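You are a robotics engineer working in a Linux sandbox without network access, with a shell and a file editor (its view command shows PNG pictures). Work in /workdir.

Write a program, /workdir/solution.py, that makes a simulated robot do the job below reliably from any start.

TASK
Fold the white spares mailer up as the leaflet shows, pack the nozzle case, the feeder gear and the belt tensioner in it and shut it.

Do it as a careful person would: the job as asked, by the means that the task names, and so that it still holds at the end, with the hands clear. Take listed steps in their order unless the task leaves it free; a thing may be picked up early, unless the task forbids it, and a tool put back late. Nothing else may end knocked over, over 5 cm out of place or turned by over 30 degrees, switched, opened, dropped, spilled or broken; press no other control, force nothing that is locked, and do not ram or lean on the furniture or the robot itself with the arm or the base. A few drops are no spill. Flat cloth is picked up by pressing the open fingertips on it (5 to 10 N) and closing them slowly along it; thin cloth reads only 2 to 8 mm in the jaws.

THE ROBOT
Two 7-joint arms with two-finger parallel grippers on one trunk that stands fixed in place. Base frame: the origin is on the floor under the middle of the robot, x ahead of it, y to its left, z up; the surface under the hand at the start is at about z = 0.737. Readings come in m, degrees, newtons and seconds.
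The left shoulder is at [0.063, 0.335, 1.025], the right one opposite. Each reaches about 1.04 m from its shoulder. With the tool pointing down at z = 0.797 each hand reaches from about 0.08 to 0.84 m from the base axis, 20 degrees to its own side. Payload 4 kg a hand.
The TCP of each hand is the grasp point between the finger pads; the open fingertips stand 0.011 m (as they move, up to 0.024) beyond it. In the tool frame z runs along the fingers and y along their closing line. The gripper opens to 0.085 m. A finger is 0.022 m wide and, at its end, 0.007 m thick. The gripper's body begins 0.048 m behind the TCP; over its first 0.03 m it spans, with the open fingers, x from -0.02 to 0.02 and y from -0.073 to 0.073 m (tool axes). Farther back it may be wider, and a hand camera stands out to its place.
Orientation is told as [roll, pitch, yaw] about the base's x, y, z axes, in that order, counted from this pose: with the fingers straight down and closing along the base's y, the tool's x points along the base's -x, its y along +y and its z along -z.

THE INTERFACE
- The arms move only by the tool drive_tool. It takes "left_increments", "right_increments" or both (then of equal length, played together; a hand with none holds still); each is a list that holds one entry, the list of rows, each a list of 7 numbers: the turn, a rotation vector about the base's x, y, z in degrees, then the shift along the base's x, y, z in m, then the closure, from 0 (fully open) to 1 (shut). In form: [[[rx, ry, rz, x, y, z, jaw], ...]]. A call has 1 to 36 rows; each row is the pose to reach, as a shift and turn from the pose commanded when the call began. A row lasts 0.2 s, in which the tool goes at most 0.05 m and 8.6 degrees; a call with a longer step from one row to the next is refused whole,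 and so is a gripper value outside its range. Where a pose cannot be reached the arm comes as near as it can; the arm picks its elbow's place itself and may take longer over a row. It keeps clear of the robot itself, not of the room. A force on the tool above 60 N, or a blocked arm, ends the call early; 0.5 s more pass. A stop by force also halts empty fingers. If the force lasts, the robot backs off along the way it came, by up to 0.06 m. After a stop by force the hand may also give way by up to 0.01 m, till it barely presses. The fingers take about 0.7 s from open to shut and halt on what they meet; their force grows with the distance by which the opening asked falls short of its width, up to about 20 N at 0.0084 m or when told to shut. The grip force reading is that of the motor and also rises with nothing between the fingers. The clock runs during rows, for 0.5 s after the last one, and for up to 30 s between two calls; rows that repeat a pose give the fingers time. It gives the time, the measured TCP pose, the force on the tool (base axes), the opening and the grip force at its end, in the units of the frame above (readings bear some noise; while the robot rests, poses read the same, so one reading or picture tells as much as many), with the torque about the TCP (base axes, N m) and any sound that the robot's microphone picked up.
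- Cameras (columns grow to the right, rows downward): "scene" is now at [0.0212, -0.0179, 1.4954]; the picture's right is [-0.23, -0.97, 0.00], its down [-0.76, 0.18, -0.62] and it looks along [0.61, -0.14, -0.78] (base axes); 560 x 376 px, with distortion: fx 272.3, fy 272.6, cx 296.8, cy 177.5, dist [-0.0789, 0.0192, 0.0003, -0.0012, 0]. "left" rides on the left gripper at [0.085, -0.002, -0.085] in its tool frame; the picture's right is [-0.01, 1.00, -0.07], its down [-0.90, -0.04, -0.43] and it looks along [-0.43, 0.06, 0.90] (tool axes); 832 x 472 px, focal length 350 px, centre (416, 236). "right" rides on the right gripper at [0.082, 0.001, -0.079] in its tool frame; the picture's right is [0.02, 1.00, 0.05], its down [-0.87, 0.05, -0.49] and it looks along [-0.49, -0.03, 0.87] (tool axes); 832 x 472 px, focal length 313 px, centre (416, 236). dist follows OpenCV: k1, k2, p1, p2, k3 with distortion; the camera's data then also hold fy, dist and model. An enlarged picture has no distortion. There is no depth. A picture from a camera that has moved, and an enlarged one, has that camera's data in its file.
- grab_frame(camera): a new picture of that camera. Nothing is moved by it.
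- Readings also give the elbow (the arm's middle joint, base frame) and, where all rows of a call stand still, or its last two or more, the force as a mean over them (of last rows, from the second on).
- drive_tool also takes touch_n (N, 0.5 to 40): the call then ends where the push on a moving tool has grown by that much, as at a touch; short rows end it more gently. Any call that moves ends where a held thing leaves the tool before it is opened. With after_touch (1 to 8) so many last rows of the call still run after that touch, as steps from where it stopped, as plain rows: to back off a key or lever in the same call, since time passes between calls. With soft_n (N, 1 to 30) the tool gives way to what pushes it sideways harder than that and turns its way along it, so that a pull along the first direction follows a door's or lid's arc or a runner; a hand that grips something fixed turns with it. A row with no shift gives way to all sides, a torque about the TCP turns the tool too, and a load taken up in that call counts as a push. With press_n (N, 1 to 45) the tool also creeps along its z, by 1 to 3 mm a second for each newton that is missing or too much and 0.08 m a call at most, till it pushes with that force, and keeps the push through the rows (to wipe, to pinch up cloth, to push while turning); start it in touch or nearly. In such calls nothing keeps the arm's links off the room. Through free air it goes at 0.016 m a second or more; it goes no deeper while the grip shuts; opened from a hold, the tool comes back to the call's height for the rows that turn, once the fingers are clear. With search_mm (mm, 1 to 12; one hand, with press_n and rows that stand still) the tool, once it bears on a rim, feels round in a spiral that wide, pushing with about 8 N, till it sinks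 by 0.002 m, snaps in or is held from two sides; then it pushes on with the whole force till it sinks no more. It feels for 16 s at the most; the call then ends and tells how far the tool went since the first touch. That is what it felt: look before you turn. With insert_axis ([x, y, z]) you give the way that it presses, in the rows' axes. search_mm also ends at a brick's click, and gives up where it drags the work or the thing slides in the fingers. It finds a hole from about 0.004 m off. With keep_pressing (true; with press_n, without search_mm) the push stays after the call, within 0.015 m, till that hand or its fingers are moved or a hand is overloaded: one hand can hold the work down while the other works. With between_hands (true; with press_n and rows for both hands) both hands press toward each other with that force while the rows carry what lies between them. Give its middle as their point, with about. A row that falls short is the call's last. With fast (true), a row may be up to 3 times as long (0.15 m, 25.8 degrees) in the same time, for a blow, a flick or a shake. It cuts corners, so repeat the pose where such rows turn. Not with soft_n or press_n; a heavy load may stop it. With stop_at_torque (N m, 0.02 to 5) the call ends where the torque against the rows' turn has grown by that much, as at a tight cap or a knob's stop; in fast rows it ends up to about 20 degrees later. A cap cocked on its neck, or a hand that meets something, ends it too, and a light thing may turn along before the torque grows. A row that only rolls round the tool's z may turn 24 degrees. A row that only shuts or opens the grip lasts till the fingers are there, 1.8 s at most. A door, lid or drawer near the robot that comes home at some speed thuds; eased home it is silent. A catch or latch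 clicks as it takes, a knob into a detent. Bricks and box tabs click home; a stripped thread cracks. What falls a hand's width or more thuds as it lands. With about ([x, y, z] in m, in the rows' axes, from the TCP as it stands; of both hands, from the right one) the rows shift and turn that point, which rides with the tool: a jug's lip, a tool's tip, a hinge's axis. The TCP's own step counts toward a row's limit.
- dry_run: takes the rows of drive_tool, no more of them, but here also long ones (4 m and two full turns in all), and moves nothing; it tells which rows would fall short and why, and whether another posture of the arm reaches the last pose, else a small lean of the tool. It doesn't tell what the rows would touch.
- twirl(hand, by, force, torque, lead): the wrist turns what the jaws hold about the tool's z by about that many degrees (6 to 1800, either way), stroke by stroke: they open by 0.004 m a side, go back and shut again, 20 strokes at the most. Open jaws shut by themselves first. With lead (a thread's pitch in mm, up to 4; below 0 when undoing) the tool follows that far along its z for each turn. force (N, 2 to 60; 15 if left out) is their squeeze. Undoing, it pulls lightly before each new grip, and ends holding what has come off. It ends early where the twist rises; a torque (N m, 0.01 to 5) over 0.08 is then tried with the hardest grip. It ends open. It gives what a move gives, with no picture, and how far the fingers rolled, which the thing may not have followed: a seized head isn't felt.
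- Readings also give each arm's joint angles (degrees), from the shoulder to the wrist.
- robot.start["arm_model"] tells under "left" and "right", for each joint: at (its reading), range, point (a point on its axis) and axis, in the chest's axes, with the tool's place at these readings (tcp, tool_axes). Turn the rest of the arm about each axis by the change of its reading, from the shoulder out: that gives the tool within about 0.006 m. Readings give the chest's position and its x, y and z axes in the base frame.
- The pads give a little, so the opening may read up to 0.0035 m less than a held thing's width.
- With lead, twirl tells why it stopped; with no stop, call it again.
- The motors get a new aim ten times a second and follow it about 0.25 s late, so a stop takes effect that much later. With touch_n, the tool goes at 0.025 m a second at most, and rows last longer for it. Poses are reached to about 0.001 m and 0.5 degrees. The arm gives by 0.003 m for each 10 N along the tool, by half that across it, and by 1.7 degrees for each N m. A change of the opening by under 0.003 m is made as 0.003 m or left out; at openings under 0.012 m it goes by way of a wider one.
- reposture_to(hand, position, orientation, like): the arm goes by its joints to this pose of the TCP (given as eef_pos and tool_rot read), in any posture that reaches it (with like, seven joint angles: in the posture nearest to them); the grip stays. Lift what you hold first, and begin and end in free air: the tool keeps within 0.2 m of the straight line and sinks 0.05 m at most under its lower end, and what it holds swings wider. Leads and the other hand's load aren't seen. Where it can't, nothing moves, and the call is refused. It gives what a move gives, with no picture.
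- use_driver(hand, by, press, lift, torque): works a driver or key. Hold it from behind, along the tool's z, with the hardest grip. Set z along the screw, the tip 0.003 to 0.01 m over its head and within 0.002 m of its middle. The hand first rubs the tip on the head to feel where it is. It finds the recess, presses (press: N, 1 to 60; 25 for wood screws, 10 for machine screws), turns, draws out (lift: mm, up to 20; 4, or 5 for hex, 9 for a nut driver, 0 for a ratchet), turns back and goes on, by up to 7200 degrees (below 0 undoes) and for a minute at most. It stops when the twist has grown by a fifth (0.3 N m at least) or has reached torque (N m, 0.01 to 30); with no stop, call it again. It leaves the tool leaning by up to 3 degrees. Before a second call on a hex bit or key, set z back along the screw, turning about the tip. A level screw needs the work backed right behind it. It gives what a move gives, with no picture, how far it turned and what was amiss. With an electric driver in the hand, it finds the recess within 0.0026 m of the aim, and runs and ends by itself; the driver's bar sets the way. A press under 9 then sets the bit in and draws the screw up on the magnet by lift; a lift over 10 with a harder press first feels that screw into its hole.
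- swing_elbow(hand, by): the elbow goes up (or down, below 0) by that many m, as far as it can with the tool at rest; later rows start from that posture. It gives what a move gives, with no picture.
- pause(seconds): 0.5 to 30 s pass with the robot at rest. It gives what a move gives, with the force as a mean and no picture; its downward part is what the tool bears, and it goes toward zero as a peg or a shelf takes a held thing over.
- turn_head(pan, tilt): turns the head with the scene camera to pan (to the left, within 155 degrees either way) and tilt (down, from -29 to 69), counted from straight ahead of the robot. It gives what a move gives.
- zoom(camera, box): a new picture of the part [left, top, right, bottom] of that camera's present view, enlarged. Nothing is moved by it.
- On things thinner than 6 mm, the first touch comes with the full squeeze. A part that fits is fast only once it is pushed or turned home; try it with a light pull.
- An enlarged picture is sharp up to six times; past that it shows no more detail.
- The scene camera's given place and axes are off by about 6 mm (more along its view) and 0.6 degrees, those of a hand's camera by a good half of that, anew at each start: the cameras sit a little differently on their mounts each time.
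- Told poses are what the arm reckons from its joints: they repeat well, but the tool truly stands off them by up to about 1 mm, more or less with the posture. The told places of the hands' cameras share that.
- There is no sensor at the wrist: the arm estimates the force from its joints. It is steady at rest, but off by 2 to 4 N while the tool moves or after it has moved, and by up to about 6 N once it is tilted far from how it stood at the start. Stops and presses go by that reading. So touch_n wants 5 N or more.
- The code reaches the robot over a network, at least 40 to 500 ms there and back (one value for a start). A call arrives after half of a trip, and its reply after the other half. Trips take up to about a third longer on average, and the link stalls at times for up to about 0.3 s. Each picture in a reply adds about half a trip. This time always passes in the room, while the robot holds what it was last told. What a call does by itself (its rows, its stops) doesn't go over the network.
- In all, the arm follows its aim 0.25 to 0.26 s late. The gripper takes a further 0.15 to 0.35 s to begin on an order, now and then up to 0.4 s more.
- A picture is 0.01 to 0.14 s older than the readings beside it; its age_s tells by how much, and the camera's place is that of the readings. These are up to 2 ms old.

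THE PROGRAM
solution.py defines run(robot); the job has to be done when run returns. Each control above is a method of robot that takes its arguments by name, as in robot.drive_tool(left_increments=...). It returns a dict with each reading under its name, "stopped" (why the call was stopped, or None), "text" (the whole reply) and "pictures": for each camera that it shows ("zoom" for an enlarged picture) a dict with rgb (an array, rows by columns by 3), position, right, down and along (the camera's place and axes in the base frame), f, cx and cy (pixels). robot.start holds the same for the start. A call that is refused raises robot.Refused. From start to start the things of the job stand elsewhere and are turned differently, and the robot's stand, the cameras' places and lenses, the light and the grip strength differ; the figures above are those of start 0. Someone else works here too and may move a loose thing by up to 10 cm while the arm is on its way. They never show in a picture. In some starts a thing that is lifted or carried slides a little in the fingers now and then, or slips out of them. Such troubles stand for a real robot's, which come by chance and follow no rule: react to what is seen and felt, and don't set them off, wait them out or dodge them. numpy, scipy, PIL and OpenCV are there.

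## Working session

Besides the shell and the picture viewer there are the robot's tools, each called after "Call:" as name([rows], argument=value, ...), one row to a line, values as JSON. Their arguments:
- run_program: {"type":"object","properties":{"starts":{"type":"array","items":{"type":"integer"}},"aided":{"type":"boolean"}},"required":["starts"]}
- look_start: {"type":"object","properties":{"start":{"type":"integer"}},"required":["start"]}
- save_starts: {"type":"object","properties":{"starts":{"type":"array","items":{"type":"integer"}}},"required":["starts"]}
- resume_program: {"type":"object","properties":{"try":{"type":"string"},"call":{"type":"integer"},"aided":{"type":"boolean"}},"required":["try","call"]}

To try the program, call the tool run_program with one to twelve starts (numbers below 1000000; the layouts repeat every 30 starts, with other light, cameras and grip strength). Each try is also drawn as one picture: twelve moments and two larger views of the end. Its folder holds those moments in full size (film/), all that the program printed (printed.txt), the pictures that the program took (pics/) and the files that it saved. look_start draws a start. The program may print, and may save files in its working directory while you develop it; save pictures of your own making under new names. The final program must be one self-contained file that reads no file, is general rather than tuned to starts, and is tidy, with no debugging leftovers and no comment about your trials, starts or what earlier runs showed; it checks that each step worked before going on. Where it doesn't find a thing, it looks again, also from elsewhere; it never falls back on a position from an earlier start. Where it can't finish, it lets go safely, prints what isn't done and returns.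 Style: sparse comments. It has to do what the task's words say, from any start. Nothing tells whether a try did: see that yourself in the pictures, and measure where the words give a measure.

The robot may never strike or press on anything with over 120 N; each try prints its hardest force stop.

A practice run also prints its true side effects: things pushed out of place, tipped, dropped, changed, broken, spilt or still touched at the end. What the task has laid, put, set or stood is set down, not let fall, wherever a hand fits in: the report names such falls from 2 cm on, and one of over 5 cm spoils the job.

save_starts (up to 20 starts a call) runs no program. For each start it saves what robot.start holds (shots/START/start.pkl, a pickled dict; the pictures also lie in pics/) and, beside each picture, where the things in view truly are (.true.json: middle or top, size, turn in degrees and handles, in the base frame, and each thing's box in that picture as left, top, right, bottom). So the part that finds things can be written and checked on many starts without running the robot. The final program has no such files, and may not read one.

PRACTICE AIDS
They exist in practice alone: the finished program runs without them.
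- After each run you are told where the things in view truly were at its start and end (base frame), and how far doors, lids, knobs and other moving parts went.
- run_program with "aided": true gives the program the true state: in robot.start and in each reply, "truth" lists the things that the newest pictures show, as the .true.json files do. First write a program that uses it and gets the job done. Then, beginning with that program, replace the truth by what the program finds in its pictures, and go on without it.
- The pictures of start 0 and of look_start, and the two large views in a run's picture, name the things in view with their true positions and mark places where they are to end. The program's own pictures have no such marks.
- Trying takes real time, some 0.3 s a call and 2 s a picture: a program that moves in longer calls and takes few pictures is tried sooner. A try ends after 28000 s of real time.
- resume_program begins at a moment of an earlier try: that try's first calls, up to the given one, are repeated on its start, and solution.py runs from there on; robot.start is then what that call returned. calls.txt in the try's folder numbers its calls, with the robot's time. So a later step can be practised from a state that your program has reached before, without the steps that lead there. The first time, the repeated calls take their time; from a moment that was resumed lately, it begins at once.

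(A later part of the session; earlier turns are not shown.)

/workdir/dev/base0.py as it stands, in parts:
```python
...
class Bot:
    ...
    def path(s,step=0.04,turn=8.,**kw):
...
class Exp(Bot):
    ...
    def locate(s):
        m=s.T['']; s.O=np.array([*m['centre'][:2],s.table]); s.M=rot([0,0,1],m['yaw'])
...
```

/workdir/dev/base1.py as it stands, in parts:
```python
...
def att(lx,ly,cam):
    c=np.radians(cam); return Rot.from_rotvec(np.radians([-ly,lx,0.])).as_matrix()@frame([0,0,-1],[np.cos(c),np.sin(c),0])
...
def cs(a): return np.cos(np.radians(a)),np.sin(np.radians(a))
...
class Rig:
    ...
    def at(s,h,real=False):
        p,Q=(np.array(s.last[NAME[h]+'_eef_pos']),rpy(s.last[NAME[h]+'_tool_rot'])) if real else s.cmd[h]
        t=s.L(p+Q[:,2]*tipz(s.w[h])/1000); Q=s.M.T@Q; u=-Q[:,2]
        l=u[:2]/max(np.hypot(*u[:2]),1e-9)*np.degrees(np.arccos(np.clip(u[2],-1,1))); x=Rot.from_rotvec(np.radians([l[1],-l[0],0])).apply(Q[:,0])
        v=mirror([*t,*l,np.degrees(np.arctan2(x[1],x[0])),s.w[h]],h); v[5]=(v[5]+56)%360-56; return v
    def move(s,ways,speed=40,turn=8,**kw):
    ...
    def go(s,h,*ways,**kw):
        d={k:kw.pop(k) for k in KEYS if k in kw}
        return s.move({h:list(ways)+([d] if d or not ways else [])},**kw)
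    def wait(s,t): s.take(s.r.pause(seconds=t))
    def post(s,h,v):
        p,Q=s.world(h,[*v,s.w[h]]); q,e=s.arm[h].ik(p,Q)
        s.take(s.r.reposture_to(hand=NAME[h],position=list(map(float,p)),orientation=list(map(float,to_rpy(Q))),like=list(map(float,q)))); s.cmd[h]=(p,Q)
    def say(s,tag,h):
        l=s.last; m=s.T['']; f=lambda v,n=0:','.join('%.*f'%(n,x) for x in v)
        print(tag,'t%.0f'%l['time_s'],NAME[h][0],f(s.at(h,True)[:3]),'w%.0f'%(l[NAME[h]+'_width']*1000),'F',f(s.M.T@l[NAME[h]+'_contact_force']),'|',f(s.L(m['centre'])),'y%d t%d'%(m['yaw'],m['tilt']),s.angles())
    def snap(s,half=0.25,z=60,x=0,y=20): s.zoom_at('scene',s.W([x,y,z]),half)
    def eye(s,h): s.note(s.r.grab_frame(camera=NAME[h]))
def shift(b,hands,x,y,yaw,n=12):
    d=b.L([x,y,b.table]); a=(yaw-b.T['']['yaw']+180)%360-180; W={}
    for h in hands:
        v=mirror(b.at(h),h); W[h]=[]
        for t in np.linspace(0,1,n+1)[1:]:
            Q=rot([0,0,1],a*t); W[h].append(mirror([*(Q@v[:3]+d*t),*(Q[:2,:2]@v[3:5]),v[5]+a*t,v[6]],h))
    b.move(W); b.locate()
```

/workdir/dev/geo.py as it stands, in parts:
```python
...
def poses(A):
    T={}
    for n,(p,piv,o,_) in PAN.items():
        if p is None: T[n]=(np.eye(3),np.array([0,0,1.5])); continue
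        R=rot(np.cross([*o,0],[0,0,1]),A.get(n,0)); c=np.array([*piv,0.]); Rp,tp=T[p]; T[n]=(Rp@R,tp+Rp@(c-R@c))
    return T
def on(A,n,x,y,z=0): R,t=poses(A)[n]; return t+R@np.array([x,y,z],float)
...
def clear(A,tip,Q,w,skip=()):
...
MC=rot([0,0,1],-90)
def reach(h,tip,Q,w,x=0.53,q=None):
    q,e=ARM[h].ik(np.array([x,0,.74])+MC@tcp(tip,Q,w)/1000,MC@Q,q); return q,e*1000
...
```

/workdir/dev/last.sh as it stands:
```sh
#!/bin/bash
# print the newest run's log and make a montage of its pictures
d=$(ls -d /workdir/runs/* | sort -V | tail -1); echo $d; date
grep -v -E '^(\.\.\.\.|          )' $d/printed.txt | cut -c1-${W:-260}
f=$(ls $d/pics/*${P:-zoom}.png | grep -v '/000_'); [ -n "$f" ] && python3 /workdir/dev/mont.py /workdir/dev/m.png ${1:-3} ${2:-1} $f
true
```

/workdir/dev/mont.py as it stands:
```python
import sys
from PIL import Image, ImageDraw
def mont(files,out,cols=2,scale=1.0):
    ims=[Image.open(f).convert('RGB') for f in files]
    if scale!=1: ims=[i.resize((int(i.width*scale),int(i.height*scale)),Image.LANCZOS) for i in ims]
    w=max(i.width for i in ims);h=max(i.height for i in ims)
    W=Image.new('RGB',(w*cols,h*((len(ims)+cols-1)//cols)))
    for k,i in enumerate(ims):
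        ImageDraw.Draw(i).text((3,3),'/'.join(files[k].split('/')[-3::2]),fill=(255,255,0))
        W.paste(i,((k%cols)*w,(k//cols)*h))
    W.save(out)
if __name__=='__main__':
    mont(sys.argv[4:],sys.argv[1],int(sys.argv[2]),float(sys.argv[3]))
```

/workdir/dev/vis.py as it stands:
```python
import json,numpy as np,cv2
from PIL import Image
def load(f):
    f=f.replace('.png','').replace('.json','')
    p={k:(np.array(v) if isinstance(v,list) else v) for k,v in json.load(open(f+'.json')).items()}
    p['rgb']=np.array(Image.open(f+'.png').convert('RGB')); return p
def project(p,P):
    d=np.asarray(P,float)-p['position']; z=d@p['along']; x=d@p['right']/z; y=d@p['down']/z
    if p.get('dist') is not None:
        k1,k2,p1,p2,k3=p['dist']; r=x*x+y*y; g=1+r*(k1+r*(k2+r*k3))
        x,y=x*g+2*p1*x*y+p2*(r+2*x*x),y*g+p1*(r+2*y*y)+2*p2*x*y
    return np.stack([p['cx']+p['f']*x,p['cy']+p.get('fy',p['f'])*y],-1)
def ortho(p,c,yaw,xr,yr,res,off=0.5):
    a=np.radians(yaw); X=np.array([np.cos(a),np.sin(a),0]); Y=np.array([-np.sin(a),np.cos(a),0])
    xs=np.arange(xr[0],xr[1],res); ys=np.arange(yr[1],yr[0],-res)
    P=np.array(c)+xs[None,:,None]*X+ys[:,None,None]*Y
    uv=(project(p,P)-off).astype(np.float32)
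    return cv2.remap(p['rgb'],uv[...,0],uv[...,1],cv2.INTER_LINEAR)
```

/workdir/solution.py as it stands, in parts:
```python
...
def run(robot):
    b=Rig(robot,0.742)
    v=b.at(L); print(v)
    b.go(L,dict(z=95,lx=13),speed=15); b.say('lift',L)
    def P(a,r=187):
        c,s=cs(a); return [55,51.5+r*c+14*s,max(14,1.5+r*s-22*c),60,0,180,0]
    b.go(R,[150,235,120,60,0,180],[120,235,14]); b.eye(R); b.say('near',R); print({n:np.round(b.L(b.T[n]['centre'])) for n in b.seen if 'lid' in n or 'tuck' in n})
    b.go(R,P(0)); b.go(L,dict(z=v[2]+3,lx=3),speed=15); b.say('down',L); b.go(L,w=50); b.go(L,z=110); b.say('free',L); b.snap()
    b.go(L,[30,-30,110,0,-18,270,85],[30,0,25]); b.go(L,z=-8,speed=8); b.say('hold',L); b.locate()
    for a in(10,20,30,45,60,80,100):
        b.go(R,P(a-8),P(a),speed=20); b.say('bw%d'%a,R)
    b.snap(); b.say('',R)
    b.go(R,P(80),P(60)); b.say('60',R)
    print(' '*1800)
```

View /workdir/dev/m.png

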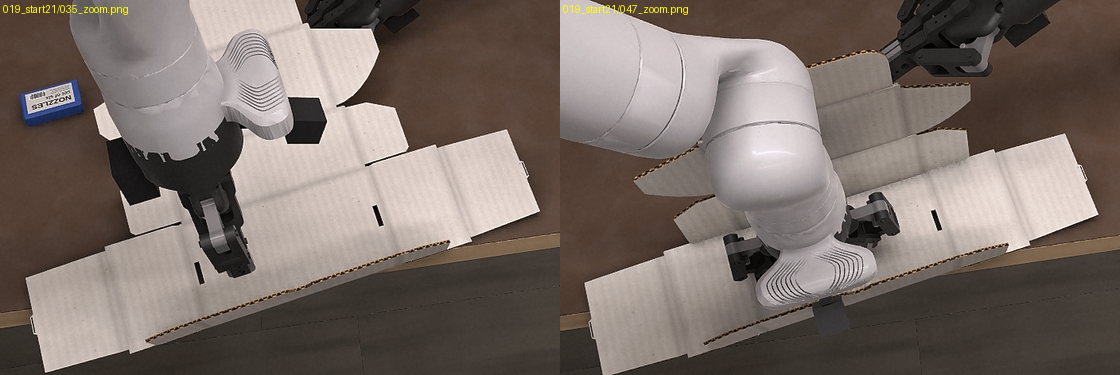

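```bash
cd /workdir && cat > dev/edges.py <<'E'
import sys; sys.path.insert(0,'dev')
from vis import *
ims=[];E={}
for s in range(30):
    p=load(f'shots/{s}/pics/000_scene'); T={}
    for c in('scene','left','right'):
        for t in json.load(open(f'shots/{s}/pics/000_{c}.true.json'))['things']: T[t['name']]=t
    z=[t['foot_top_z'][0] for t in T.values() if 'foot_top_z' in t][0]
    im=ortho(p,[0,0,z],-90,(-.5,.5),(.2,.8),.003).copy()
    g=np.log(cv2.GaussianBlur(im.astype(np.float32),(0,0),.7)+8); ref=g[:85].reshape(-1,3); w=ref[:,0]-ref[:,2]; ref=np.median(ref[w>np.percentile(w,55)],0)
    d=g-ref; m=((np.abs(d.mean(2))<.22)&(np.linalg.norm(d-d.mean(2,keepdims=True),axis=2)<.1)).astype(np.float32)
    u=np.arange(im.shape[1]); best=(-1,)
    for a in np.arange(-30,30,.5):
        V=(np.arange(60,170)[:,None]+np.tan(np.radians(a))*(u-len(u)/2)).astype(np.float32)
        f=cv2.remap(m,np.broadcast_to(u,V.shape).astype(np.float32),V,1).mean(1); sc=np.convolve(f,[-1,-1,-1,0,1,1,1],'valid')/3
        if sc.max()>best[0]: best=(sc.max(),a,63+sc.argmax())
    sc,a,v=best; t=np.tan(np.radians(a))*len(u)/2
    for k in range(0,len(u),12): cv2.circle(im,(k,int(round(v-t+2*t*k/len(u)))),1,(0,255,0),-1)
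    ims.append(im[60:180]); E[s]=(round(.8-v*.003,3),a); print(s,E[s][0],a,'%.2f'%sc,end=' | ')
Image.fromarray(np.vstack([np.hstack(ims[i:i+5]) for i in range(0,30,5)])).save('dev/m.png')
json.dump(E,open('dev/edges.json','w'))
E
python3 dev/edges.py
```

```text
0 0.44 9.0 0.45 | 1 0.455 2.0 0.73 | 2 0.455 13.5 0.86 | 3 0.473 -14.5 0.54 | 4 0.449 2.5 0.63 | 5 0.455 -7.5 0.60 | 6 0.485 13.0 0.88 | 7 0.455 6.5 0.53 | 8 0.428 -8.5 0.69 | 9 0.494 -8.5 0.50 | 10 0.521 13.0 0.54 | 11 0.413 -10.0 0.39 | 12 0.491 -2.5 0.54 | 13 0.431 -0.5 0.64 | 14 0.416 9.5 0.63 | 15 0.494 -15.0 0.68 | 16 0.428 -10.5 0.63 | 17 0.431 8.0 0.49 | 18 0.458 9.0 0.52 | 19 0.479 -9.5 0.59 | 20 0.476 7.5 0.63 | 21 0.494 6.0 0.66 | 22 0.41 -3.0 0.66 | 23 0.446 4.5 0.95 | 24 0.395 -1.0 0.92 | 25 0.434 -3.0 0.69 | 26 0.518 -2.0 0.70 | 27 0.482 12.5 0.50 | 28 0.437 -12.5 0.76 | 29 0.407 6.5 0.69 | 
```

View /workdir/dev/m.png

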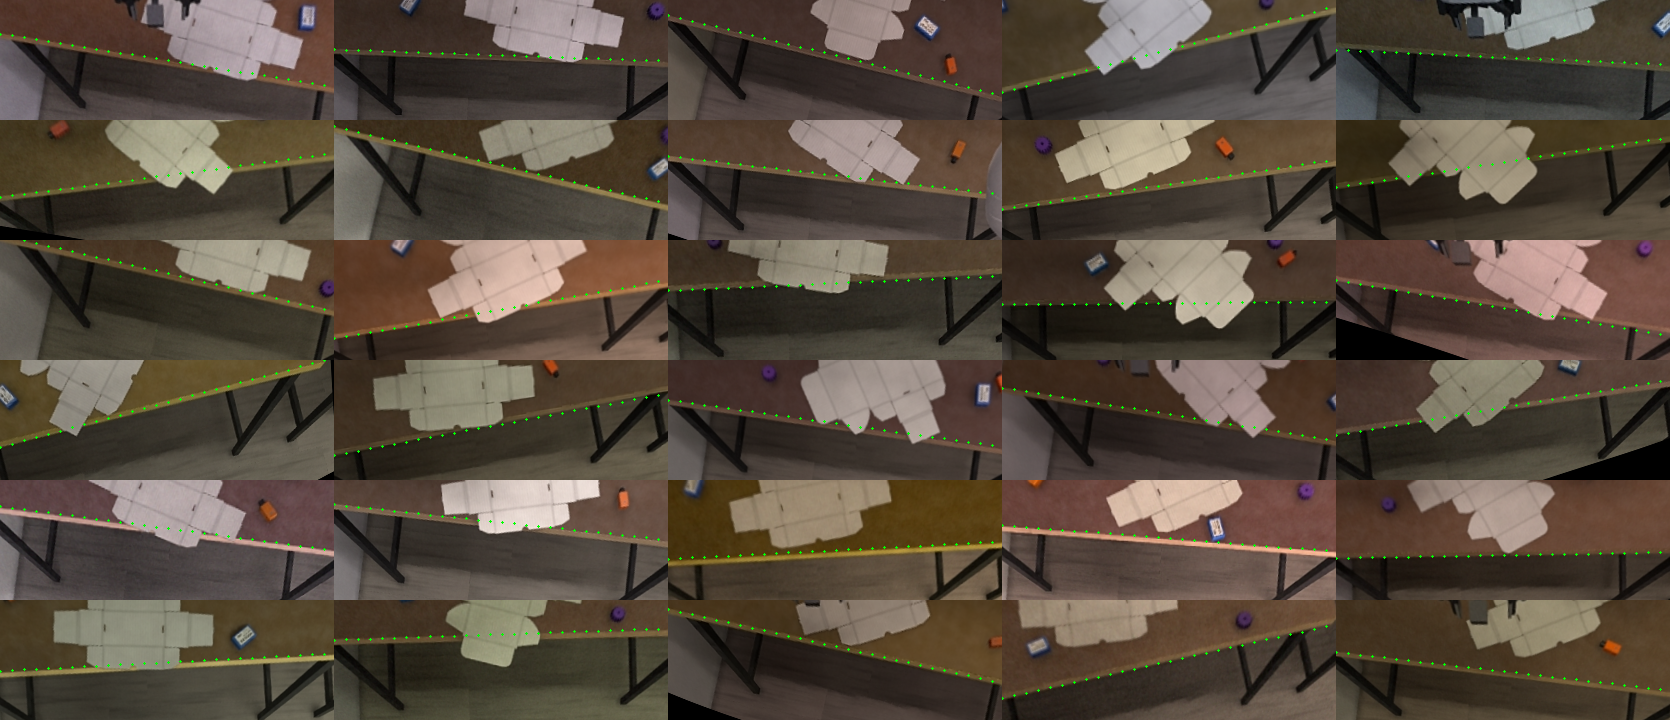

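```bash
cd /workdir
sed -i 's/def reach(h,tip,Q,w,x=0.53/def reach(h,tip,Q,w,x=0.62/' dev/geo.py
cat > dev/steps.py <<'E'
def setup(b,x):
    b.post(R,[200,60,150,0,0,90]); b.post(L,[200,60,150,0,0,90])
    b.move({h:[[146,66,40,0,-5,90,0],dict(z=8)] for h in(R,L)})
    b.move({R:[dict(z=0)],L:[dict(z=0)]},speed=3)
    shift(b,(R,L),x-.003,0,-90); b.say('moved',R); print(b.O)
    b.move({R:[dict(z=60),[150,-130,60,0,-30,90]],L:[dict(z=60),[35,15,40,0,8,90,85]]})
def front(b):
    b.eye(L); b.locate()
    b.go(L,dict(z=10),dict(z=-9),speed=10)
    def P(a,r=57):
        c,s=cs(a); return [55,-51.5-r*c-5*s,1.5+r*s-4*c,0,-np.interp(a,[90,180],[48,25]),90,0]
    b.go(R,[55,-140,30,0,-48,90],dict(z=-22),dict(y=-108))
    b.go(R,*[P(a) for a in np.linspace(0,150,20)]); b.wait(6); b.say('fw',R)
    b.go(R,*[P(a) for a in np.linspace(150,60,8)],[230,-60,60,30,-20,150]); b.say('back',R)
def pinch_front(b,h,x=40):
    b.go(h,dict(z=110),[x,-55,110,0,0,180,50]); b.eye(h); b.locate()
    b.go(h,dict(z=35)); b.go(h,dict(w=0,y=-51.5)); b.say('pinch',h)
def back(b):
    pinch_front(b,L)
    b.go(R,[220,160,120,58,-16,165],[175,165,14])
    b.go(L,dict(z=80,lx=9),speed=15); b.say('lift',L)
    def P(a):
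        c,s=cs(a); k=lambda *v:np.interp(a,[10,25,60,90],v); r=k(130,140,160,187)
        return [k(118,85,65,55),51.5+r*c+14*s,max(14,1.5+r*s-18*c),k(58,72,75,68),k(-16,-19,-8,0),k(165,165,174,180),0]
    b.go(R,P(0)); b.go(L,dict(z=37,lx=2),speed=15); b.say('down',L); b.go(L,w=50); b.go(L,z=110); b.say('free',L)
    b.go(L,[15,-30,110,0,-17,270,85],[15,4,25]); b.go(L,z=-8,speed=8); b.say('hold',L); b.locate(); b.eye(L)
    a0=0
    for a in(15,30,45,60,80,102):
        b.go(R,P((a+a0)/2),P(a),speed=20); b.say('bw%d'%a,R); a0=a
    b.snap(); b.wait(3); b.say('',R)
    def P(a):
        c,s=cs(a); return [55,51.5+187*c+16*s,1.5+187*s-np.interp(a,[60,140],[18,6])*c,65,0,180,0]
    b.go(R,P(80),P(65)); b.say('65',R)
    b.go(L,dict(z=110,y=-30),[150,0,110,30,0,180],[152,0,20]); b.go(L,z=-3,speed=8); b.say('hold2',L); b.locate()
    for a in(90,110,125,142):
        b.go(R,P(a-10),P(a),speed=20); b.say('bw%d'%a,R)
    b.snap(); b.wait(6); b.say('',R)
    b.go(R,*[P(a) for a in(130,115,100,85,72)],dict(x=190)); b.go(L,z=30); b.say('',R); b.snap()
E
cat > dev/mk.sh <<'E'
#!/bin/bash
# usage: mk.sh 'body lines'
cd /workdir; { cat dev/base0.py dev/base1.py dev/steps.py; echo "def run(robot):"; echo "    b=Rig(robot,${Z:-0.742})"; echo "    try:"; sed 's/^/        /'; echo "    except Exception:"; echo "        import traceback; print(traceback.format_exc()[-500:])"; echo "    print(' '*1800)"; } > solution.py
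E
dev/mk.sh <<'E'
setup(b,.575); front(b); back(b)
E
sed -i "s/print(' '\*1800)/print('-'*1800)/" solution.py dev/mk.sh; sed -i 's/|          )/|-------)/' dev/last.sh
```

```text
(no output)
```

Call:
run_program(starts=[21], aided=true)

```text
start 21: the program ran to its end; ended at 103 s after 45 calls; force stops 0; side effects: none; picture: runs/020_start21/film.png
truly, at the start (base frame, m): white spares mailer middle [0.596, -0.07, 0.743], turned -84.0 degrees; nozzle case middle [0.775, 0.205, 0.75], turned 95.0 degrees; white spares mailer inside top [0.6, -0.069, 0.745], turned -84.0 degrees; feeder gear middle [0.678, -0.369, 0.751], turned 49.0 degrees; belt tensioner middle [0.565, -0.376, 0.75], turned 6.0 degrees; white spares mailer left wall top middle [0.578, 0.095, 0.743], turned to -0.0 degrees (shut 90.0, open 0.0); white spares mailer left outer wall middle [0.582, 0.058, 0.743], turned to -0.0 degrees (shut 90.0, open 0.0); white spares mailer left inner wall middle [0.574, 0.132, 0.743], turned to -0.0 degrees (shut 90.0, open 0.0); white spares mailer left front ear middle [0.5, 0.033, 0.743], turned to -0.0 degrees (shut 90.0, open 0.0); white spares mailer left back ear middle [0.668, 0.052, 0.743], turned to 0.0 degrees (shut 90.0, open 0.0); white spares mailer front wall middle [0.511, -0.079, 0.743], turned to -0.0 degrees (shut 90.0, open 0.0); white spares mailer back wall middle [0.682, -0.06, 0.743], turned to -0.0 degrees (shut 90.0, open 0.0); white spares mailer left lid wing middle [0.753, 0.056, 0.743], turned to 0.0 degrees (shut 90.0, open 0.0); white spares mailer lid middle [0.765, -0.051, 0.743], turned to -0.0 degrees (shut 90.0, open 0.0); white spares mailer right front ear middle [0.524, -0.191, 0.743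], turned to -0.0 degrees (shut 90.0, open 0.0); white spares mailer right outer wall middle [0.61, -0.197, 0.743], turned to -0.0 degrees (shut 90.0, open 0.0)
truly, at the end (base frame, m): white spares mailer middle [0.508, 0.007, 0.744], turned -85.0 degrees; nozzle case middle [0.775, 0.205, 0.75], turned 95.0 degrees; white spares mailer inside top [0.512, 0.008, 0.745], turned -85.0 degrees; feeder gear middle [0.678, -0.369, 0.751], turned 49.0 degrees; belt tensioner middle [0.565, -0.376, 0.75], turned 6.0 degrees; white spares mailer left back ear middle [0.559, 0.125, 0.775], turned to -3.3 degrees (shut 90.0, open 0.0); white spares mailer left lid wing middle [0.588, 0.121, 0.856], turned to -16.9 degrees (shut 90.0, open 0.0); white spares mailer left outer wall middle [0.496, 0.135, 0.744], turned to -0.0 degrees (shut 90.0, open 0.0); white spares mailer left wall top middle [0.493, 0.172, 0.744], turned to 1.1 degrees (shut 90.0, open 0.0); white spares mailer left inner wall middle [0.49, 0.209, 0.744], turned to 0.1 degrees (shut 90.0, open 0.0); white spares mailer left front ear middle [0.442, 0.114, 0.776], turned to -0.8 degrees (shut 90.0, open 0.0); white spares mailer back wall middle [0.569, 0.013, 0.777], turned to 74.2 degrees (shut 90.0, open 0.0); white spares mailer lid middle [0.591, 0.015, 0.858], turned to 1.0 degrees (shut 90.0, open 0.0); white spares mailer right lid wing middle [0.593, -0.092, 0.859], turned to 17.1 degrees (shut 90.0, open 0.0); white spares mailer front wall middle [0.452, 0.002, 0.777], turned to 82.4 degrees (shut 90.0, open 0.0); white spares mailer tuck flap middle [0.611, 0.017, 0.936], turned to 0.4 degrees (shut 90.0, open 0.0)
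truly, parts that move: white spares mailer left wall top turns from 90 (shut) to 0 (open) degrees: -0 at the start, -0 to 2.1 on the way, 1.1 at the end; white spares mailer left outer wall turns from 90 (shut) to 0 (open) degrees: -0 at the start, -0 to 2.8 on the way, -0 at the end; white spares mailer left inner wall turns from 90 (shut) to 0 (open) degrees: -0 at the start, -0 to 0.1 on the way, 0.1 at the end; white spares mailer left front ear turns from 90 (shut) to 0 (open) degrees: -0 at the start, -14.5 to -0 on the way, -0.8 at the end; white spares mailer left back ear turns from 90 (shut) to 0 (open) degrees: 0 at the start, -16.4 to 0.1 on the way, -3.3 at the end; white spares mailer front wall turns from 90 (shut) to 0 (open) degrees: -0 at the start, -0 to 142 on the way, 82.4 at the end; white spares mailer back wall turns from 90 (shut) to 0 (open) degrees: -0 at the start, -0 to 115.1 on the way, 74.2 at the end; white spares mailer left lid wing turns from 90 (shut) to 0 (open) degrees: 0 at the start, -49.1 to 0.7 on the way, -16.9 at the end
-5,21 | -10,-15,6 y-89 t3 bw=57 fw=83 lbe=-5 lfe=-1 llw=1 low=3 lwt=1 l=2 rlw=17 tf=2
bw90 t87 r 59,68,192 w0 F 9,3,1 | -1,3,10 y-88 t4 bw=85 lbe=-16 lfe=-1 llw=1 low=3 lwt=2 l=6 rlw=17
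bw110 t89 r 62,6,186 w0 F 14,5,6 | -0,-7,10 y-92 t4 bw=100 lbe=-16 lfe=-1 llw=-29 low=3 lwt=2 l=7 rlw=17 tf=-3
bw125 t90 r 56,-43,160 w0 F 4,4,1 | 2,-20,2 y-97 t0 lbe=-3 lfe=-1 llw=-49 lwt=1 l=7 rfe=-1 rlw=17
bw142 t92 r 55,-85,122 w0 F 5,1,1 | 2,-20,2 y-97 t0 fw=82 lbe=-3 lfe=-1 llw=-23 lwt=1 l=6 rfe=-1 rlw=17
 t99 r 55,-85,122 w0 F 5,1,1 | 2,-20,2 y-97 t0 fw=82 lbe=-3 lfe=-1 llw=-23 lwt=1 l=6 rfe=-1 rlw=17
 t103 r 190,125,175 w0 F 4,1,0 | -1,-52,2 y-85 t0 bw=76 fw=82 lbe=-3 lfe=-1 llw=-17 lwt=1 l=1 rlw=17
------------------------------------------------------------------------------------------------------------------------------------------------------------------------------------------------------------------------------------------------------------------------------------------------------------------------------------------------------------------------------------------------------------------------------------------------------------------------------------------------------------------------------------------------------------------------------------------------------------------------------------------------------------------------------------------------------------------------------------------------------------------------------------------------------------------------------------------------------------------------------------------------------------------------------------------------------------------------------------------------------------------------------------------------------------------------------------------------------------------------------------------------------------------------------------------------------------------------------------------------------------------------------------------------------------------------------------------------------------------------------------------------------------------------------------------------------------------------------------------------------------------------------------------------------------------------------------------------------------------------------------------------------------------------------------------------------------------------------------------------------------------------------------------------------------------------------------------------------------------------
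```

```bash
cd /workdir && dev/last.sh 3
```

```text
/workdir/runs/020_start21
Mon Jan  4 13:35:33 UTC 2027
moved t23 r 143,64,1 w0 F -1,1,2 | 0,0,2 y-90 t0 
[ 0.574 -0.003  0.742]
fw t41 r 55,-5,36 w0 F -2,-7,5 | 2,4,1 y-89 t0 fw=142 lfe=-14 rfe=-14
back t46 r 231,-60,60 w0 F -0,-0,-0 | 2,4,1 y-89 t0 fw=83 lfe=-1 rfe=-1
pinch t52 l 44,-51,35 w3 F 1,-1,1 | -1,-1,2 y-90 t0 fw=90 lfe=-1 rfe=-1
lift t56 l 43,-52,80 w3 F 1,-0,0 | 5,-2,47 y-90 t12 fw=82 lfe=-1 rfe=-1
down t58 l 43,-51,37 w3 F 0,-1,4 | -0,-1,11 y-90 t7 bw=1 fw=97 lfe=-1 low=2 rfe=-1 rlw=5
free t61 l 44,-51,111 w50 F 1,-0,1 | -1,-1,11 y-90 t7 bw=1 fw=83 lfe=-1 low=2 rfe=-1 rlw=4
hold t66 l 15,5,6 w86 F -3,-6,22 | -1,0,1 y-89 t0 bw=9 fw=83 lfe=-1 low=1 l=3 rfe=-1 rlw=17
bw15 t68 r 109,184,19 w0 F 6,1,-2 | 0,0,1 y-89 t0 bw=6 fw=83 lfe=-1 low=1 l=4 rfe=-1 rlw=28
bw30 t69 r 86,182,56 w0 F 8,1,-4 | -3,5,1 y-85 t0 bw=23 fw=83 lfe=-1 l=7 rfe=-1 rlw=32
bw45 t70 r 77,168,95 w0 F 7,2,-3 | -5,8,1 y-83 t0 bw=41 fw=83 lfe=-1 l=6 rfe=-1 rlw=39
bw60 t72 r 67,144,131 w0 F 8,2,-3 | -6,10,1 y-82 t0 bw=61 fw=83 lfe=-1 l=7 rfe=-1 rlw=36
bw80 t73 r 60,96,174 w0 F 7,3,-2 | -5,10,1 y-82 t0 bw=80 fw=83 lfe=-1 l=7 rfe=-1 rlw=17
bw102 t74 r 62,29,186 w0 F 13,6,-5 | -5,8,5 y-83 t2 bw=100 fw=83 lfe=-1 low=2 l=7 rfe=-1 rlw=17
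 t78 r 62,28,186 w0 F 14,5,-5 | -5,8,5 y-83 t2 bw=100 fw=83 lfe=-1 low=2 l=7 rfe=-1 rlw=17
65 t79 r 55,144,165 w0 F 7,2,-0 | -5,9,1 y-82 t0 bw=67 fw=83 lfe=-1 low=1 l=3 rfe=-1 rlw=17 tf=2
hold2 t86 l 151,-1,7 w86 F -2,-5,21 | -10,-15,6 y-89 t3 bw=57 fw=83 lbe=-5 lfe=-1 llw=1 low=3 lwt=1 l=2 rlw=17 tf=2
bw90 t87 r 59,68,192 w0 F 9,3,1 | -1,3,10 y-88 t4 bw=85 lbe=-16 lfe=-1 llw=1 low=3 lwt=2 l=6 rlw=17
bw110 t89 r 62,6,186 w0 F 14,5,6 | -0,-7,10 y-92 t4 bw=100 lbe=-16 lfe=-1 llw=-29 low=3 lwt=2 l=7 rlw=17 tf=-3
bw125 t90 r 56,-43,160 w0 F 4,4,1 | 2,-20,2 y-97 t0 lbe=-3 lfe=-1 llw=-49 lwt=1 l=7 rfe=-1 rlw=17
bw142 t92 r 55,-85,122 w0 F 5,1,1 | 2,-20,2 y-97 t0 fw=82 lbe=-3 lfe=-1 llw=-23 lwt=1 l=6 rfe=-1 rlw=17
 t99 r 55,-85,122 w0 F 5,1,1 | 2,-20,2 y-97 t0 fw=82 lbe=-3 lfe=-1 llw=-23 lwt=1 l=6 rfe=-1 rlw=17
 t103 r 190,125,175 w0 F 4,1,0 | -1,-52,2 y-85 t0 bw=76 fw=82 lbe=-3 lfe=-1 llw=-17 lwt=1 l=1 rlw=17
```

View /workdir/dev/m.png

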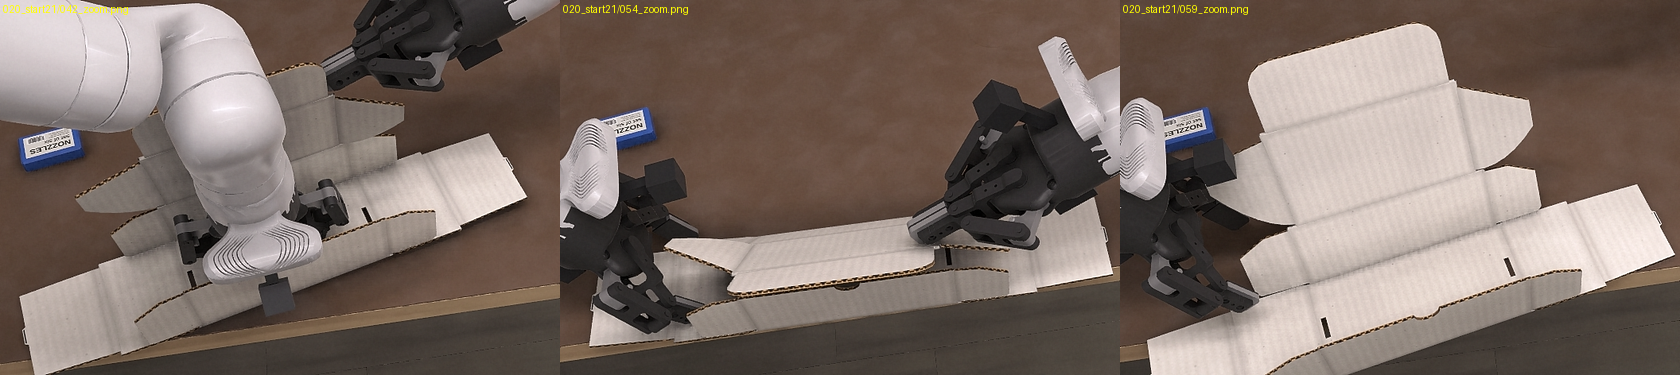

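```bash
cd /workdir
cat > dev/c2.py <<'E'
from geo import *
import itertools
V=np.array([(x,y*s,z) for x in(-11,11) for s in(-1,1) for y,z in((5,0),(12.5,-7),(12.5,-22))],float)
def ear(e,o,bw=80,r=33,z=24):
    A=dict(fw=90,bw=bw,rbe=e,rfe=RFE,rlw=17); Rm,t=poses(A)['rbe']; n=-Rm[:,2]; Q=att(*o)
    p=on(A,'rbe',90+r,51.5+z,-1.5)+n*(-(V@Q.T)@n).max(); return A,p,Q
for RFE in(0,90):
  print('RFE',RFE)
  for e in(0,45,90,120,155):
    res=[]
    for o in itertools.product((-15,0,15,30,45,57),(-40,-28,-15,0),(90,135,180,225,270)):
        if np.hypot(*o[:2])>62: continue
        A,p,Q=ear(e,o,bw=90 if e<60 else 78); c=[(d+(8 if n=='rbe' else 0),g,n) for d,g,n in clear(A,p,Q,0,('rbe',)) if g[:4]!='fing']
        res.append((round(min(c)[0]),o,min(c)[1:]))
    res.sort(reverse=True); print(e,*['%d%s'%r[:2] for r in res[:9]])
E
cd dev; time python3 c2.py
```

```text
RFE 0
0 7(57, 0, 270) 7(57, 0, 225) 7(57, 0, 90) 7(57, -15, 225) 7(45, 0, 270) 7(45, 0, 90) 6(45, 0, 225) 6(45, -15, 225) 6(45, -28, 225)
45 11(45, 0, 225) 10(57, 0, 270) 10(57, 0, 90) 10(57, -15, 225) 9(57, 0, 225) 9(57, 0, 180) 9(57, 0, 135) 9(57, -15, 270) 9(57, -15, 90)
90 12(57, 0, 180) 12(57, -15, 180) 11(57, -15, 225) 11(45, -15, 180) 10(57, -15, 270) 10(57, -15, 135) 10(57, -15, 90) 10(45, 0, 180) 9(57, 0, 270)
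120 12(57, -15, 270) 12(57, -15, 90) 11(45, -28, 270) 10(57, 0, 180) 9(30, -28, 270) 9(15, -40, 270) 9(15, -40, 90) 8(45, -15, 270) 8(45, -15, 225)
155 10(15, -28, 270) 10(15, -40, 270) 10(15, -40, 90) 10(0, -28, 270) 10(0, -40, 270) 10(0, -40, 90) 9(30, -28, 270) 9(0, -15, 270) 8(57, -15, 270)
RFE 90
0 7(57, 0, 270) 7(57, 0, 225) 7(57, 0, 90) 7(57, -15, 225) 7(45, 0, 270) 7(45, 0, 90) 6(45, 0, 225) 6(45, -15, 225) 6(45, -28, 225)
45 11(45, 0, 225) 10(57, 0, 270) 10(57, 0, 90) 10(57, -15, 225) 9(57, 0, 225) 9(57, 0, 180) 9(57, 0, 135) 9(57, -15, 270) 9(57, -15, 90)
90 12(57, 0, 180) 11(57, -15, 225) 11(57, -15, 180) 10(57, -15, 270) 10(57, -15, 135) 10(57, -15, 90) 10(45, 0, 180) 10(45, -40, 225) 9(57, 0, 270)
120 10(57, 0, 180) 10(57, -15, 270) 10(57, -15, 90) 8(45, -15, 270) 8(30, -15, 270) 8(15, -15, 270) 7(57, 0, 270) 7(57, 0, 90) 6(0, -15, 270)
155 9(0, -15, 270) 8(57, -15, 270) 8(57, -15, 90) 8(0, -15, 225) 8(0, -28, 270) 8(-15, -15, 270) 8(-15, -28, 270) 7(15, -15, 270) 7(15, -28, 135)
real	0m7.781s
user	0m7.424s
sys	0m0.109s
```

```bash
cd /workdir && cat >> dev/steps.py <<'E'
FING=np.array([(x,y*s,z) for x in(-11,11) for s in(-1,1) for y,z in((5,0),(12.5,-7),(12.5,-22))],float)
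def touch(p,n,o): n=np.array(n,float); return [*(np.array(p)+n*(1.5+(-(FING@att(*o).T)@n).max())),*o,0]
def grip_front(b,h,x=52):
    b.go(h,[x+10,-57,110,8,0,0,50]); b.eye(h); b.locate()
    b.go(h,dict(x=x,y=-55,z=35)); b.go(h,dict(w=0,y=-51.5)); b.locate(); b.go(h,z=34); b.say('pinch',h)
def front_ear(b,h):
    def P(e):
        c,s=cs(e); return touch([90+33*c,-51.5+33*s,28],[s,-c,0],(np.interp(e,[90,155],[25,10]),-6,270))
    b.go(h,[150,-85,110,25,-6,270,0],P(-15)); b.go(h,*[P(e) for e in np.linspace(0,158,14)]); b.wait(5); b.say('fe',h)
    b.go(h,P(130),P(100),P(70),dict(x=150,z=60)); b.say(' ',h)
def back_ear(b,h):
    def P(e):
        c,s=cs(e); k=lambda *v:np.interp(e,[0,45,90,120,155],v)
        return touch([90+33*c,k(52,52,54,56,57)+-33*s,k(22,22,24,24,22)],[s,c,0],(k(48,52,45,30,10),k(0,-10,-15,-17,-20),270))
    b.go(h,[175,0,40,48,0,270,0],[175,78,25],P(-15))
    for a,c in((0,45),(60,90),(105,120),(135,160)): b.go(h,*[P(e) for e in np.linspace(a,c,4)]); b.say('be%d'%c,h)
    b.wait(5); b.go(h,P(140),P(120),P(100),P(80),P(65),dict(x=170,z=60)); b.say(' ',h)
def side(b,h):
    o=-h; v=b.at(o)
    def F(x,z,l,w=0): c,s=cs(l); return [x+w/2*c,-8,z-w/2*s,l,-3,270,w]
    b.go(h,F(265,60,45),F(265,8,45)); b.go(o,dict(z=v[2]+14,lx=v[3]+9,x=v[0]+5),speed=6,turn=3); b.say('roll',h)
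    b.go(h,F(222,8,45)); b.go(o,v,speed=6,turn=3); b.say('on',h); b.locate()
    def A(a): c,s=cs(a); r=np.interp(a,[10,60],[129,120]); return F(93+r*c+10*s,max(8,1.5+r*s-12*c),np.interp(a,[30,90],[45,30]))
    for a in(30,60,90): b.go(h,A(a-20),A(a-10),A(a),speed=12); b.say('up%d'%a,h)
    def C(f,l,w=0,d=46,k=2):
        c,s=cs(f); c2,s2=cs(f/2); return F(93-7*s2-d*s+k*c,70.5+7*c2+d*c+k*s,l,w)
    for f,k in((25,8),(50,6),(75,5),(100,5)): b.go(h,C(f-12,25,k=k),C(f,22,k=k),speed=8); b.say('curl%d'%f,h)
    b.go(h,C(100,20,70,k=3),speed=5); b.say('open',h); b.snap(.15,x=60*h); b.eye(h)
    for f,l,w in((105,14,56),(120,9,50),(135,5,42),(150,2,34),(165,0,23),(178,0,13)): b.go(h,C(f,l,w),speed=3); b.say('roll%d'%f,h)
    b.go(h,x=89.5,w=0); b.say('squeeze',h); b.wait(1); b.go(h,w=40); b.say('let',h); b.go(h,z=110); b.say('up',h); b.eye(h)
E
dev/mk.sh <<'E'
b.go(L,dict(x=220,z=60),[220,-60,130,0,0,0,50]); b.go(R,[260,60,180,30,0,270,0])
grip_front(b,L); b.go(L,z=40); shift(b,(L,),.585,0,-90); b.go(L,z=34); b.locate(); b.say('set',L)
back_ear(b,R); front_ear(b,R); b.snap(); side(b,R); b.go(L,w=50); b.go(L,z=120); b.go(L,x=250); b.snap(); b.say('end',L)
E
```

```text
(no output)
```

Call:
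resume_program(try="020_start21", call=45, aided=true)

```text
start 21: the program ran to its end; ended at 199 s after 52 calls; force stops 0; side effects: none; picture: runs/021_start21/film.png
truly, at the start (base frame, m): white spares mailer middle [0.596, -0.07, 0.743], turned -84.0 degrees; nozzle case middle [0.775, 0.205, 0.75], turned 95.0 degrees; white spares mailer inside top [0.6, -0.069, 0.745], turned -84.0 degrees; feeder gear middle [0.678, -0.369, 0.751], turned 49.0 degrees; belt tensioner middle [0.565, -0.376, 0.75], turned 6.0 degrees; white spares mailer left wall top middle [0.578, 0.095, 0.743], turned to -0.0 degrees (shut 90.0, open 0.0); white spares mailer left outer wall middle [0.582, 0.058, 0.743], turned to -0.0 degrees (shut 90.0, open 0.0); white spares mailer left inner wall middle [0.574, 0.132, 0.743], turned to -0.0 degrees (shut 90.0, open 0.0); white spares mailer left front ear middle [0.5, 0.033, 0.743], turned to -0.0 degrees (shut 90.0, open 0.0); white spares mailer left back ear middle [0.668, 0.052, 0.743], turned to 0.0 degrees (shut 90.0, open 0.0); white spares mailer front wall middle [0.511, -0.079, 0.743], turned to -0.0 degrees (shut 90.0, open 0.0); white spares mailer back wall middle [0.682, -0.06, 0.743], turned to -0.0 degrees (shut 90.0, open 0.0); white spares mailer left lid wing middle [0.753, 0.056, 0.743], turned to 0.0 degrees (shut 90.0, open 0.0); white spares mailer lid middle [0.765, -0.051, 0.743], turned to -0.0 degrees (shut 90.0, open 0.0); white spares mailer right front ear middle [0.524, -0.191, 0.743], turned to -0.0 degrees (shut 90.0, open 0.0); white spares mailer right outer wall middle [0.61, -0.197, 0.743], turned to -0.0 degrees (shut 90.0, open 0.0)
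truly, at the end (base frame, m): white spares mailer middle [0.585, 0.001, 0.743], turned -90.0 degrees; nozzle case middle [0.775, 0.205, 0.75], turned 95.0 degrees; white spares mailer inside top [0.589, 0.001, 0.745], turned -90.0 degrees; feeder gear middle [0.678, -0.369, 0.751], turned 49.0 degrees; belt tensioner middle [0.565, -0.376, 0.75], turned 6.0 degrees; white spares mailer right inner wall middle [0.585, -0.111, 0.823], turned to 45.5 degrees (shut 90.0, open 0.0); white spares mailer right wall top middle [0.585, -0.138, 0.799], turned to 48.1 degrees (shut 90.0, open 0.0); white spares mailer right front ear middle [0.552, -0.09, 0.779], turned to 87.8 degrees (shut 90.0, open 0.0); white spares mailer right outer wall middle [0.585, -0.115, 0.77], turned to 48.6 degrees (shut 90.0, open 0.0); white spares mailer right back ear middle [0.631, -0.095, 0.783], turned to 74.3 degrees (shut 90.0, open 0.0); white spares mailer right lid wing middle [0.682, -0.105, 0.853], turned to 17.1 degrees (shut 90.0, open 0.0); white spares mailer front wall middle [0.529, 0.001, 0.777], turned to 83.3 degrees (shut 90.0, open 0.0); white spares mailer lid middle [0.688, 0.001, 0.85], turned to 0.1 degrees (shut 90.0, open 0.0); white spares mailer back wall middle [0.651, 0.001, 0.775], turned to 64.0 degrees (shut 90.0, open 0.0); white spares mailer left inner wall middle [0.584, 0.204, 0.746], turned to 1.2 degrees (shut 90.0, open 0.0); white spares mailer left wall top middle [0.584, 0.167, 0.744], turned to 1.1 degrees (shut 90.0, open 0.0)
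truly, parts that move: white spares mailer left wall top turns from 90 (shut) to 0 (open) degrees: -0 at the start, -0 to 4.3 on the way, 1.1 at the end; white spares mailer left outer wall turns from 90 (shut) to 0 (open) degrees: -0 at the start, -0 to 3 on the way, 0.3 at the end; white spares mailer left inner wall turns from 90 (shut) to 0 (open) degrees: -0 at the start, -0 to 1.6 on the way, 1.2 at the end; white spares mailer left front ear turns from 90 (shut) to 0 (open) degrees: -0 at the start, -14.5 to -0 on the way, -0.8 at the end; white spares mailer left back ear turns from 90 (shut) to 0 (open) degrees: 0 at the start, -16.4 to 0.1 on the way, -3.3 at the end; white spares mailer front wall turns from 90 (shut) to 0 (open) degrees: -0 at the start, -0 to 142 on the way, 83.3 at the end; white spares mailer back wall turns from 90 (shut) to 0 (open) degrees: -0 at the start, -0 to 115.1 on the way, 64 at the end; white spares mailer left lid wing turns from 90 (shut) to 0 (open) degrees: 0 at the start, -49.1 to 0.7 on the way, -17 at the end
17,-3,16 | 9,-0,2 y-91 t0 bw=64 fw=90 lfe=-1 low=0 lwt=1 rbe=81 rfe=88 riw=79 rlw=17 row=73 rwt=38
squeeze t190 r 76,-8,33 w62 F -16,-0,12 | 9,-0,2 y-91 t0 bw=64 fw=90 lfe=-1 low=0 lwt=1 rbe=80 rfe=88 riw=79 rlw=17 row=72 rwt=38
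let t192 r 77,-7,33 w63 F -15,-1,12 | 9,-0,2 y-91 t0 bw=64 fw=89 lfe=-1 low=0 lwt=1 rbe=80 rfe=88 riw=79 rlw=17 row=72 rwt=38
   ! stopped in row 3 (right hand): the held thing left the tool; the commanded pose is now the measured one
up t193 r 90,-8,101 w40 F -1,0,0 | 0,1,2 y-90 t0 bw=64 fw=90 lfe=-1 lwt=1 rbe=74 rfe=88 riw=46 rlw=17 row=49 rwt=48
end t199 l 250,-50,121 w50 F 1,-0,-1 | 0,1,1 y-90 t0 bw=64 fw=83 liw=1 lwt=1 rbe=74 rfe=88 riw=46 rlw=17 row=49 rwt=48
------------------------------------------------------------------------------------------------------------------------------------------------------------------------------------------------------------------------------------------------------------------------------------------------------------------------------------------------------------------------------------------------------------------------------------------------------------------------------------------------------------------------------------------------------------------------------------------------------------------------------------------------------------------------------------------------------------------------------------------------------------------------------------------------------------------------------------------------------------------------------------------------------------------------------------------------------------------------------------------------------------------------------------------------------------------------------------------------------------------------------------------------------------------------------------------------------------------------------------------------------------------------------------------------------------------------------------------------------------------------------------------------------------------------------------------------------------------------------------------------------------------------------------------------------------------------------------------------------------------------------------------------------------------------------------------------------------------------------------------------------------------------------------------------------------------------------------------------------------------------
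```

```bash
cd /workdir && P='[mt]' dev/last.sh 3 0.8
```

```text
/workdir/runs/021_start21
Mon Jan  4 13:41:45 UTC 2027
pinch t121 l 51,-53,34 w3 F 2,-1,2 | -0,-1,2 y-85 t1 bw=72 fw=91 lbe=-3 lfe=-1 llw=-17 lwt=1 l=1 rfe=-1 rlw=17
set t125 l 51,-52,35 w3 F 1,-0,4 | 0,0,1 y-90 t0 bw=71 fw=90 lbe=-3 lfe=-1 llw=-17 lwt=1 l=1 rfe=-1 rlw=17
be45 t129 r 123,38,22 w0 F 4,2,0 | 1,-2,2 y-91 t0 bw=92 fw=90 lbe=-3 lfe=-1 rbe=38 rfe=-1 rlw=17
be90 t130 r 97,21,24 w0 F 4,2,-1 | -0,-1,2 y-90 t0 bw=88 fw=90 lbe=-3 lfe=-1 rbe=89 rfe=-1 rlw=17
be120 t132 r 83,22,24 w0 F 2,-1,-1 | -1,0,1 y-90 t0 bw=80 fw=90 lbe=-3 lfe=-1 rbe=114 rfe=-1 rlw=17
be160 t134 r 64,33,21 w0 F -2,-4,-0 | -1,0,1 y-90 t0 bw=65 fw=90 lbe=-3 lfe=-1 l=1 rbe=149 rfe=-1 rlw=17
  t143 r 170,27,59 w0 F 2,1,-1 | -1,0,2 y-90 t0 bw=64 fw=90 lbe=-3 lfe=-1 rbe=86 rfe=-1 rlw=17
fe t154 r 66,-23,28 w0 F 1,0,0 | -1,0,2 y-90 t0 bw=64 fw=90 lbe=-3 lfe=-1 lwt=1 rbe=86 rfe=151 rlw=17
  t156 r 150,-25,60 w0 F 1,0,-1 | -1,0,2 y-90 t0 bw=64 fw=90 lbe=-3 lfe=-1 lwt=1 rbe=86 rfe=88
roll t159 r 265,-8,8 w0 F 3,1,0 | -1,0,23 y-90 t9 bw=64 fw=90 lbe=-3 lfe=-1 liw=2 low=3 lwt=4 rfe=88
on t161 r 222,-9,8 w0 F 5,0,-1 | -1,0,2 y-90 t0 bw=64 fw=90 lbe=-3 lfe=-1 low=1 lwt=1 rbe=86 rfe=88 riw=5 row=10 rwt=5
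up30 t163 r 207,-8,54 w0 F 3,0,-2 | 0,0,2 y-90 t0 bw=64 fw=90 lbe=-3 lfe=-1 low=1 lwt=1 rbe=86 rfe=88 riw=8 row=25 rwt=9
up60 t164 r 162,-8,99 w0 F 3,1,-1 | 0,0,2 y-90 t0 bw=64 fw=90 lfe=-1 low=1 lwt=1 rbe=86 rfe=88 riw=7 rlw=17 row=54 rwt=8
up90 t167 r 103,-9,121 w0 F 1,-0,-1 | 0,1,1 y-90 t0 bw=64 fw=90 lfe=-1 low=1 lwt=1 rbe=86 rfe=89 riw=6 rlw=17 row=84 rwt=6
curl25 t168 r 80,-8,122 w0 F 2,1,-1 | 0,0,2 y-90 t0 bw=64 fw=90 lfe=-1 low=1 lwt=1 rbe=90 rfe=90 riw=10 rlw=17 row=90 rwt=12
curl50 t170 r 59,-9,111 w0 F 3,-1,0 | 0,0,2 y-90 t0 bw=64 fw=90 lfe=-1 low=1 l=1 rbe=90 rfe=90 riw=13 rlw=17 row=90 rwt=32
curl75 t171 r 46,-9,92 w0 F 2,-0,1 | 0,1,1 y-90 t0 bw=64 fw=90 lfe=-1 low=1 l=1 rbe=90 rfe=90 riw=12 rlw=17 row=90 rwt=56
curl100 t173 r 42,-9,72 w0 F 1,-1,1 | 0,1,1 y-90 t0 bw=64 fw=90 lfe=-1 low=1 l=1 rbe=90 rfe=90 riw=12 rlw=17 row=90 rwt=82
open t176 r 74,-8,60 w76 F -0,0,4 | 3,-0,1 y-90 t0 bw=65 fw=90 lfe=-1 low=1 lwt=1 rbe=79 rfe=88 riw=18 rlw=17 row=69 rwt=87
roll105 t177 r 68,-8,61 w62 F -2,-1,5 | 2,-0,1 y-90 t0 bw=65 fw=90 lfe=-1 low=1 lwt=1 rbe=79 rfe=88 riw=19 rlw=17 row=69 rwt=86
roll120 t179 r 66,-8,54 w57 F -6,-1,7 | 2,-0,1 y-90 t0 bw=64 fw=90 lfe=-1 low=1 rbe=80 rfe=88 riw=47 rlw=17 row=71 rwt=65
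roll135 t181 r 65,-8,47 w52 F -10,-2,10 | 4,-0,1 y-90 t0 bw=64 fw=90 lfe=-1 low=0 rbe=81 rfe=89 riw=72 rlw=17 row=73 rwt=44
roll150 t182 r 67,-8,42 w54 F -13,-1,14 | 5,-0,1 y-91 t0 bw=64 fw=90 lfe=-1 low=0 lwt=1 rbe=81 rfe=88 riw=79 rlw=17 row=74 rwt=39
roll165 t183 r 70,-8,39 w55 F -15,-3,17 | 7,-0,2 y-91 t0 bw=64 fw=90 lfe=-1 low=0 lwt=1 rbe=81 rfe=88 riw=80 rlw=17 row=73 rwt=38
roll178 t184 r 73,-7,37 w58 F -17,-3,16 | 9,-0,2 y-91 t0 bw=64 fw=90 lfe=-1 low=0 lwt=1 rbe=81 rfe=88 riw=79 rlw=17 row=73 rwt=38
squeeze t190 r 76,-8,33 w62 F -16,-0,12 | 9,-0,2 y-91 t0 bw=64 fw=90 lfe=-1 low=0 lwt=1 rbe=80 rfe=88 riw=79 rlw=17 row=72 rwt=38
let t192 r 77,-7,33 w63 F -15,-1,12 | 9,-0,2 y-91 t0 bw=64 fw=89 lfe=-1 low=0 lwt=1 rbe=80 rfe=88 riw=79 rlw=17 row=72 rwt=38
   ! stopped in row 3 (right hand): the held thing left the tool; the commanded pose is now the measured one
up t193 r 90,-8,101 w40 F -1,0,0 | 0,1,2 y-90 t0 bw=64 fw=90 lfe=-1 lwt=1 rbe=74 rfe=88 riw=46 rlw=17 row=49 rwt=48
end t199 l 250,-50,121 w50 F 1,-0,-1 | 0,1,1 y-90 t0 bw=64 fw=83 liw=1 lwt=1 rbe=74 rfe=88 riw=46 rlw=17 row=49 rwt=48
```

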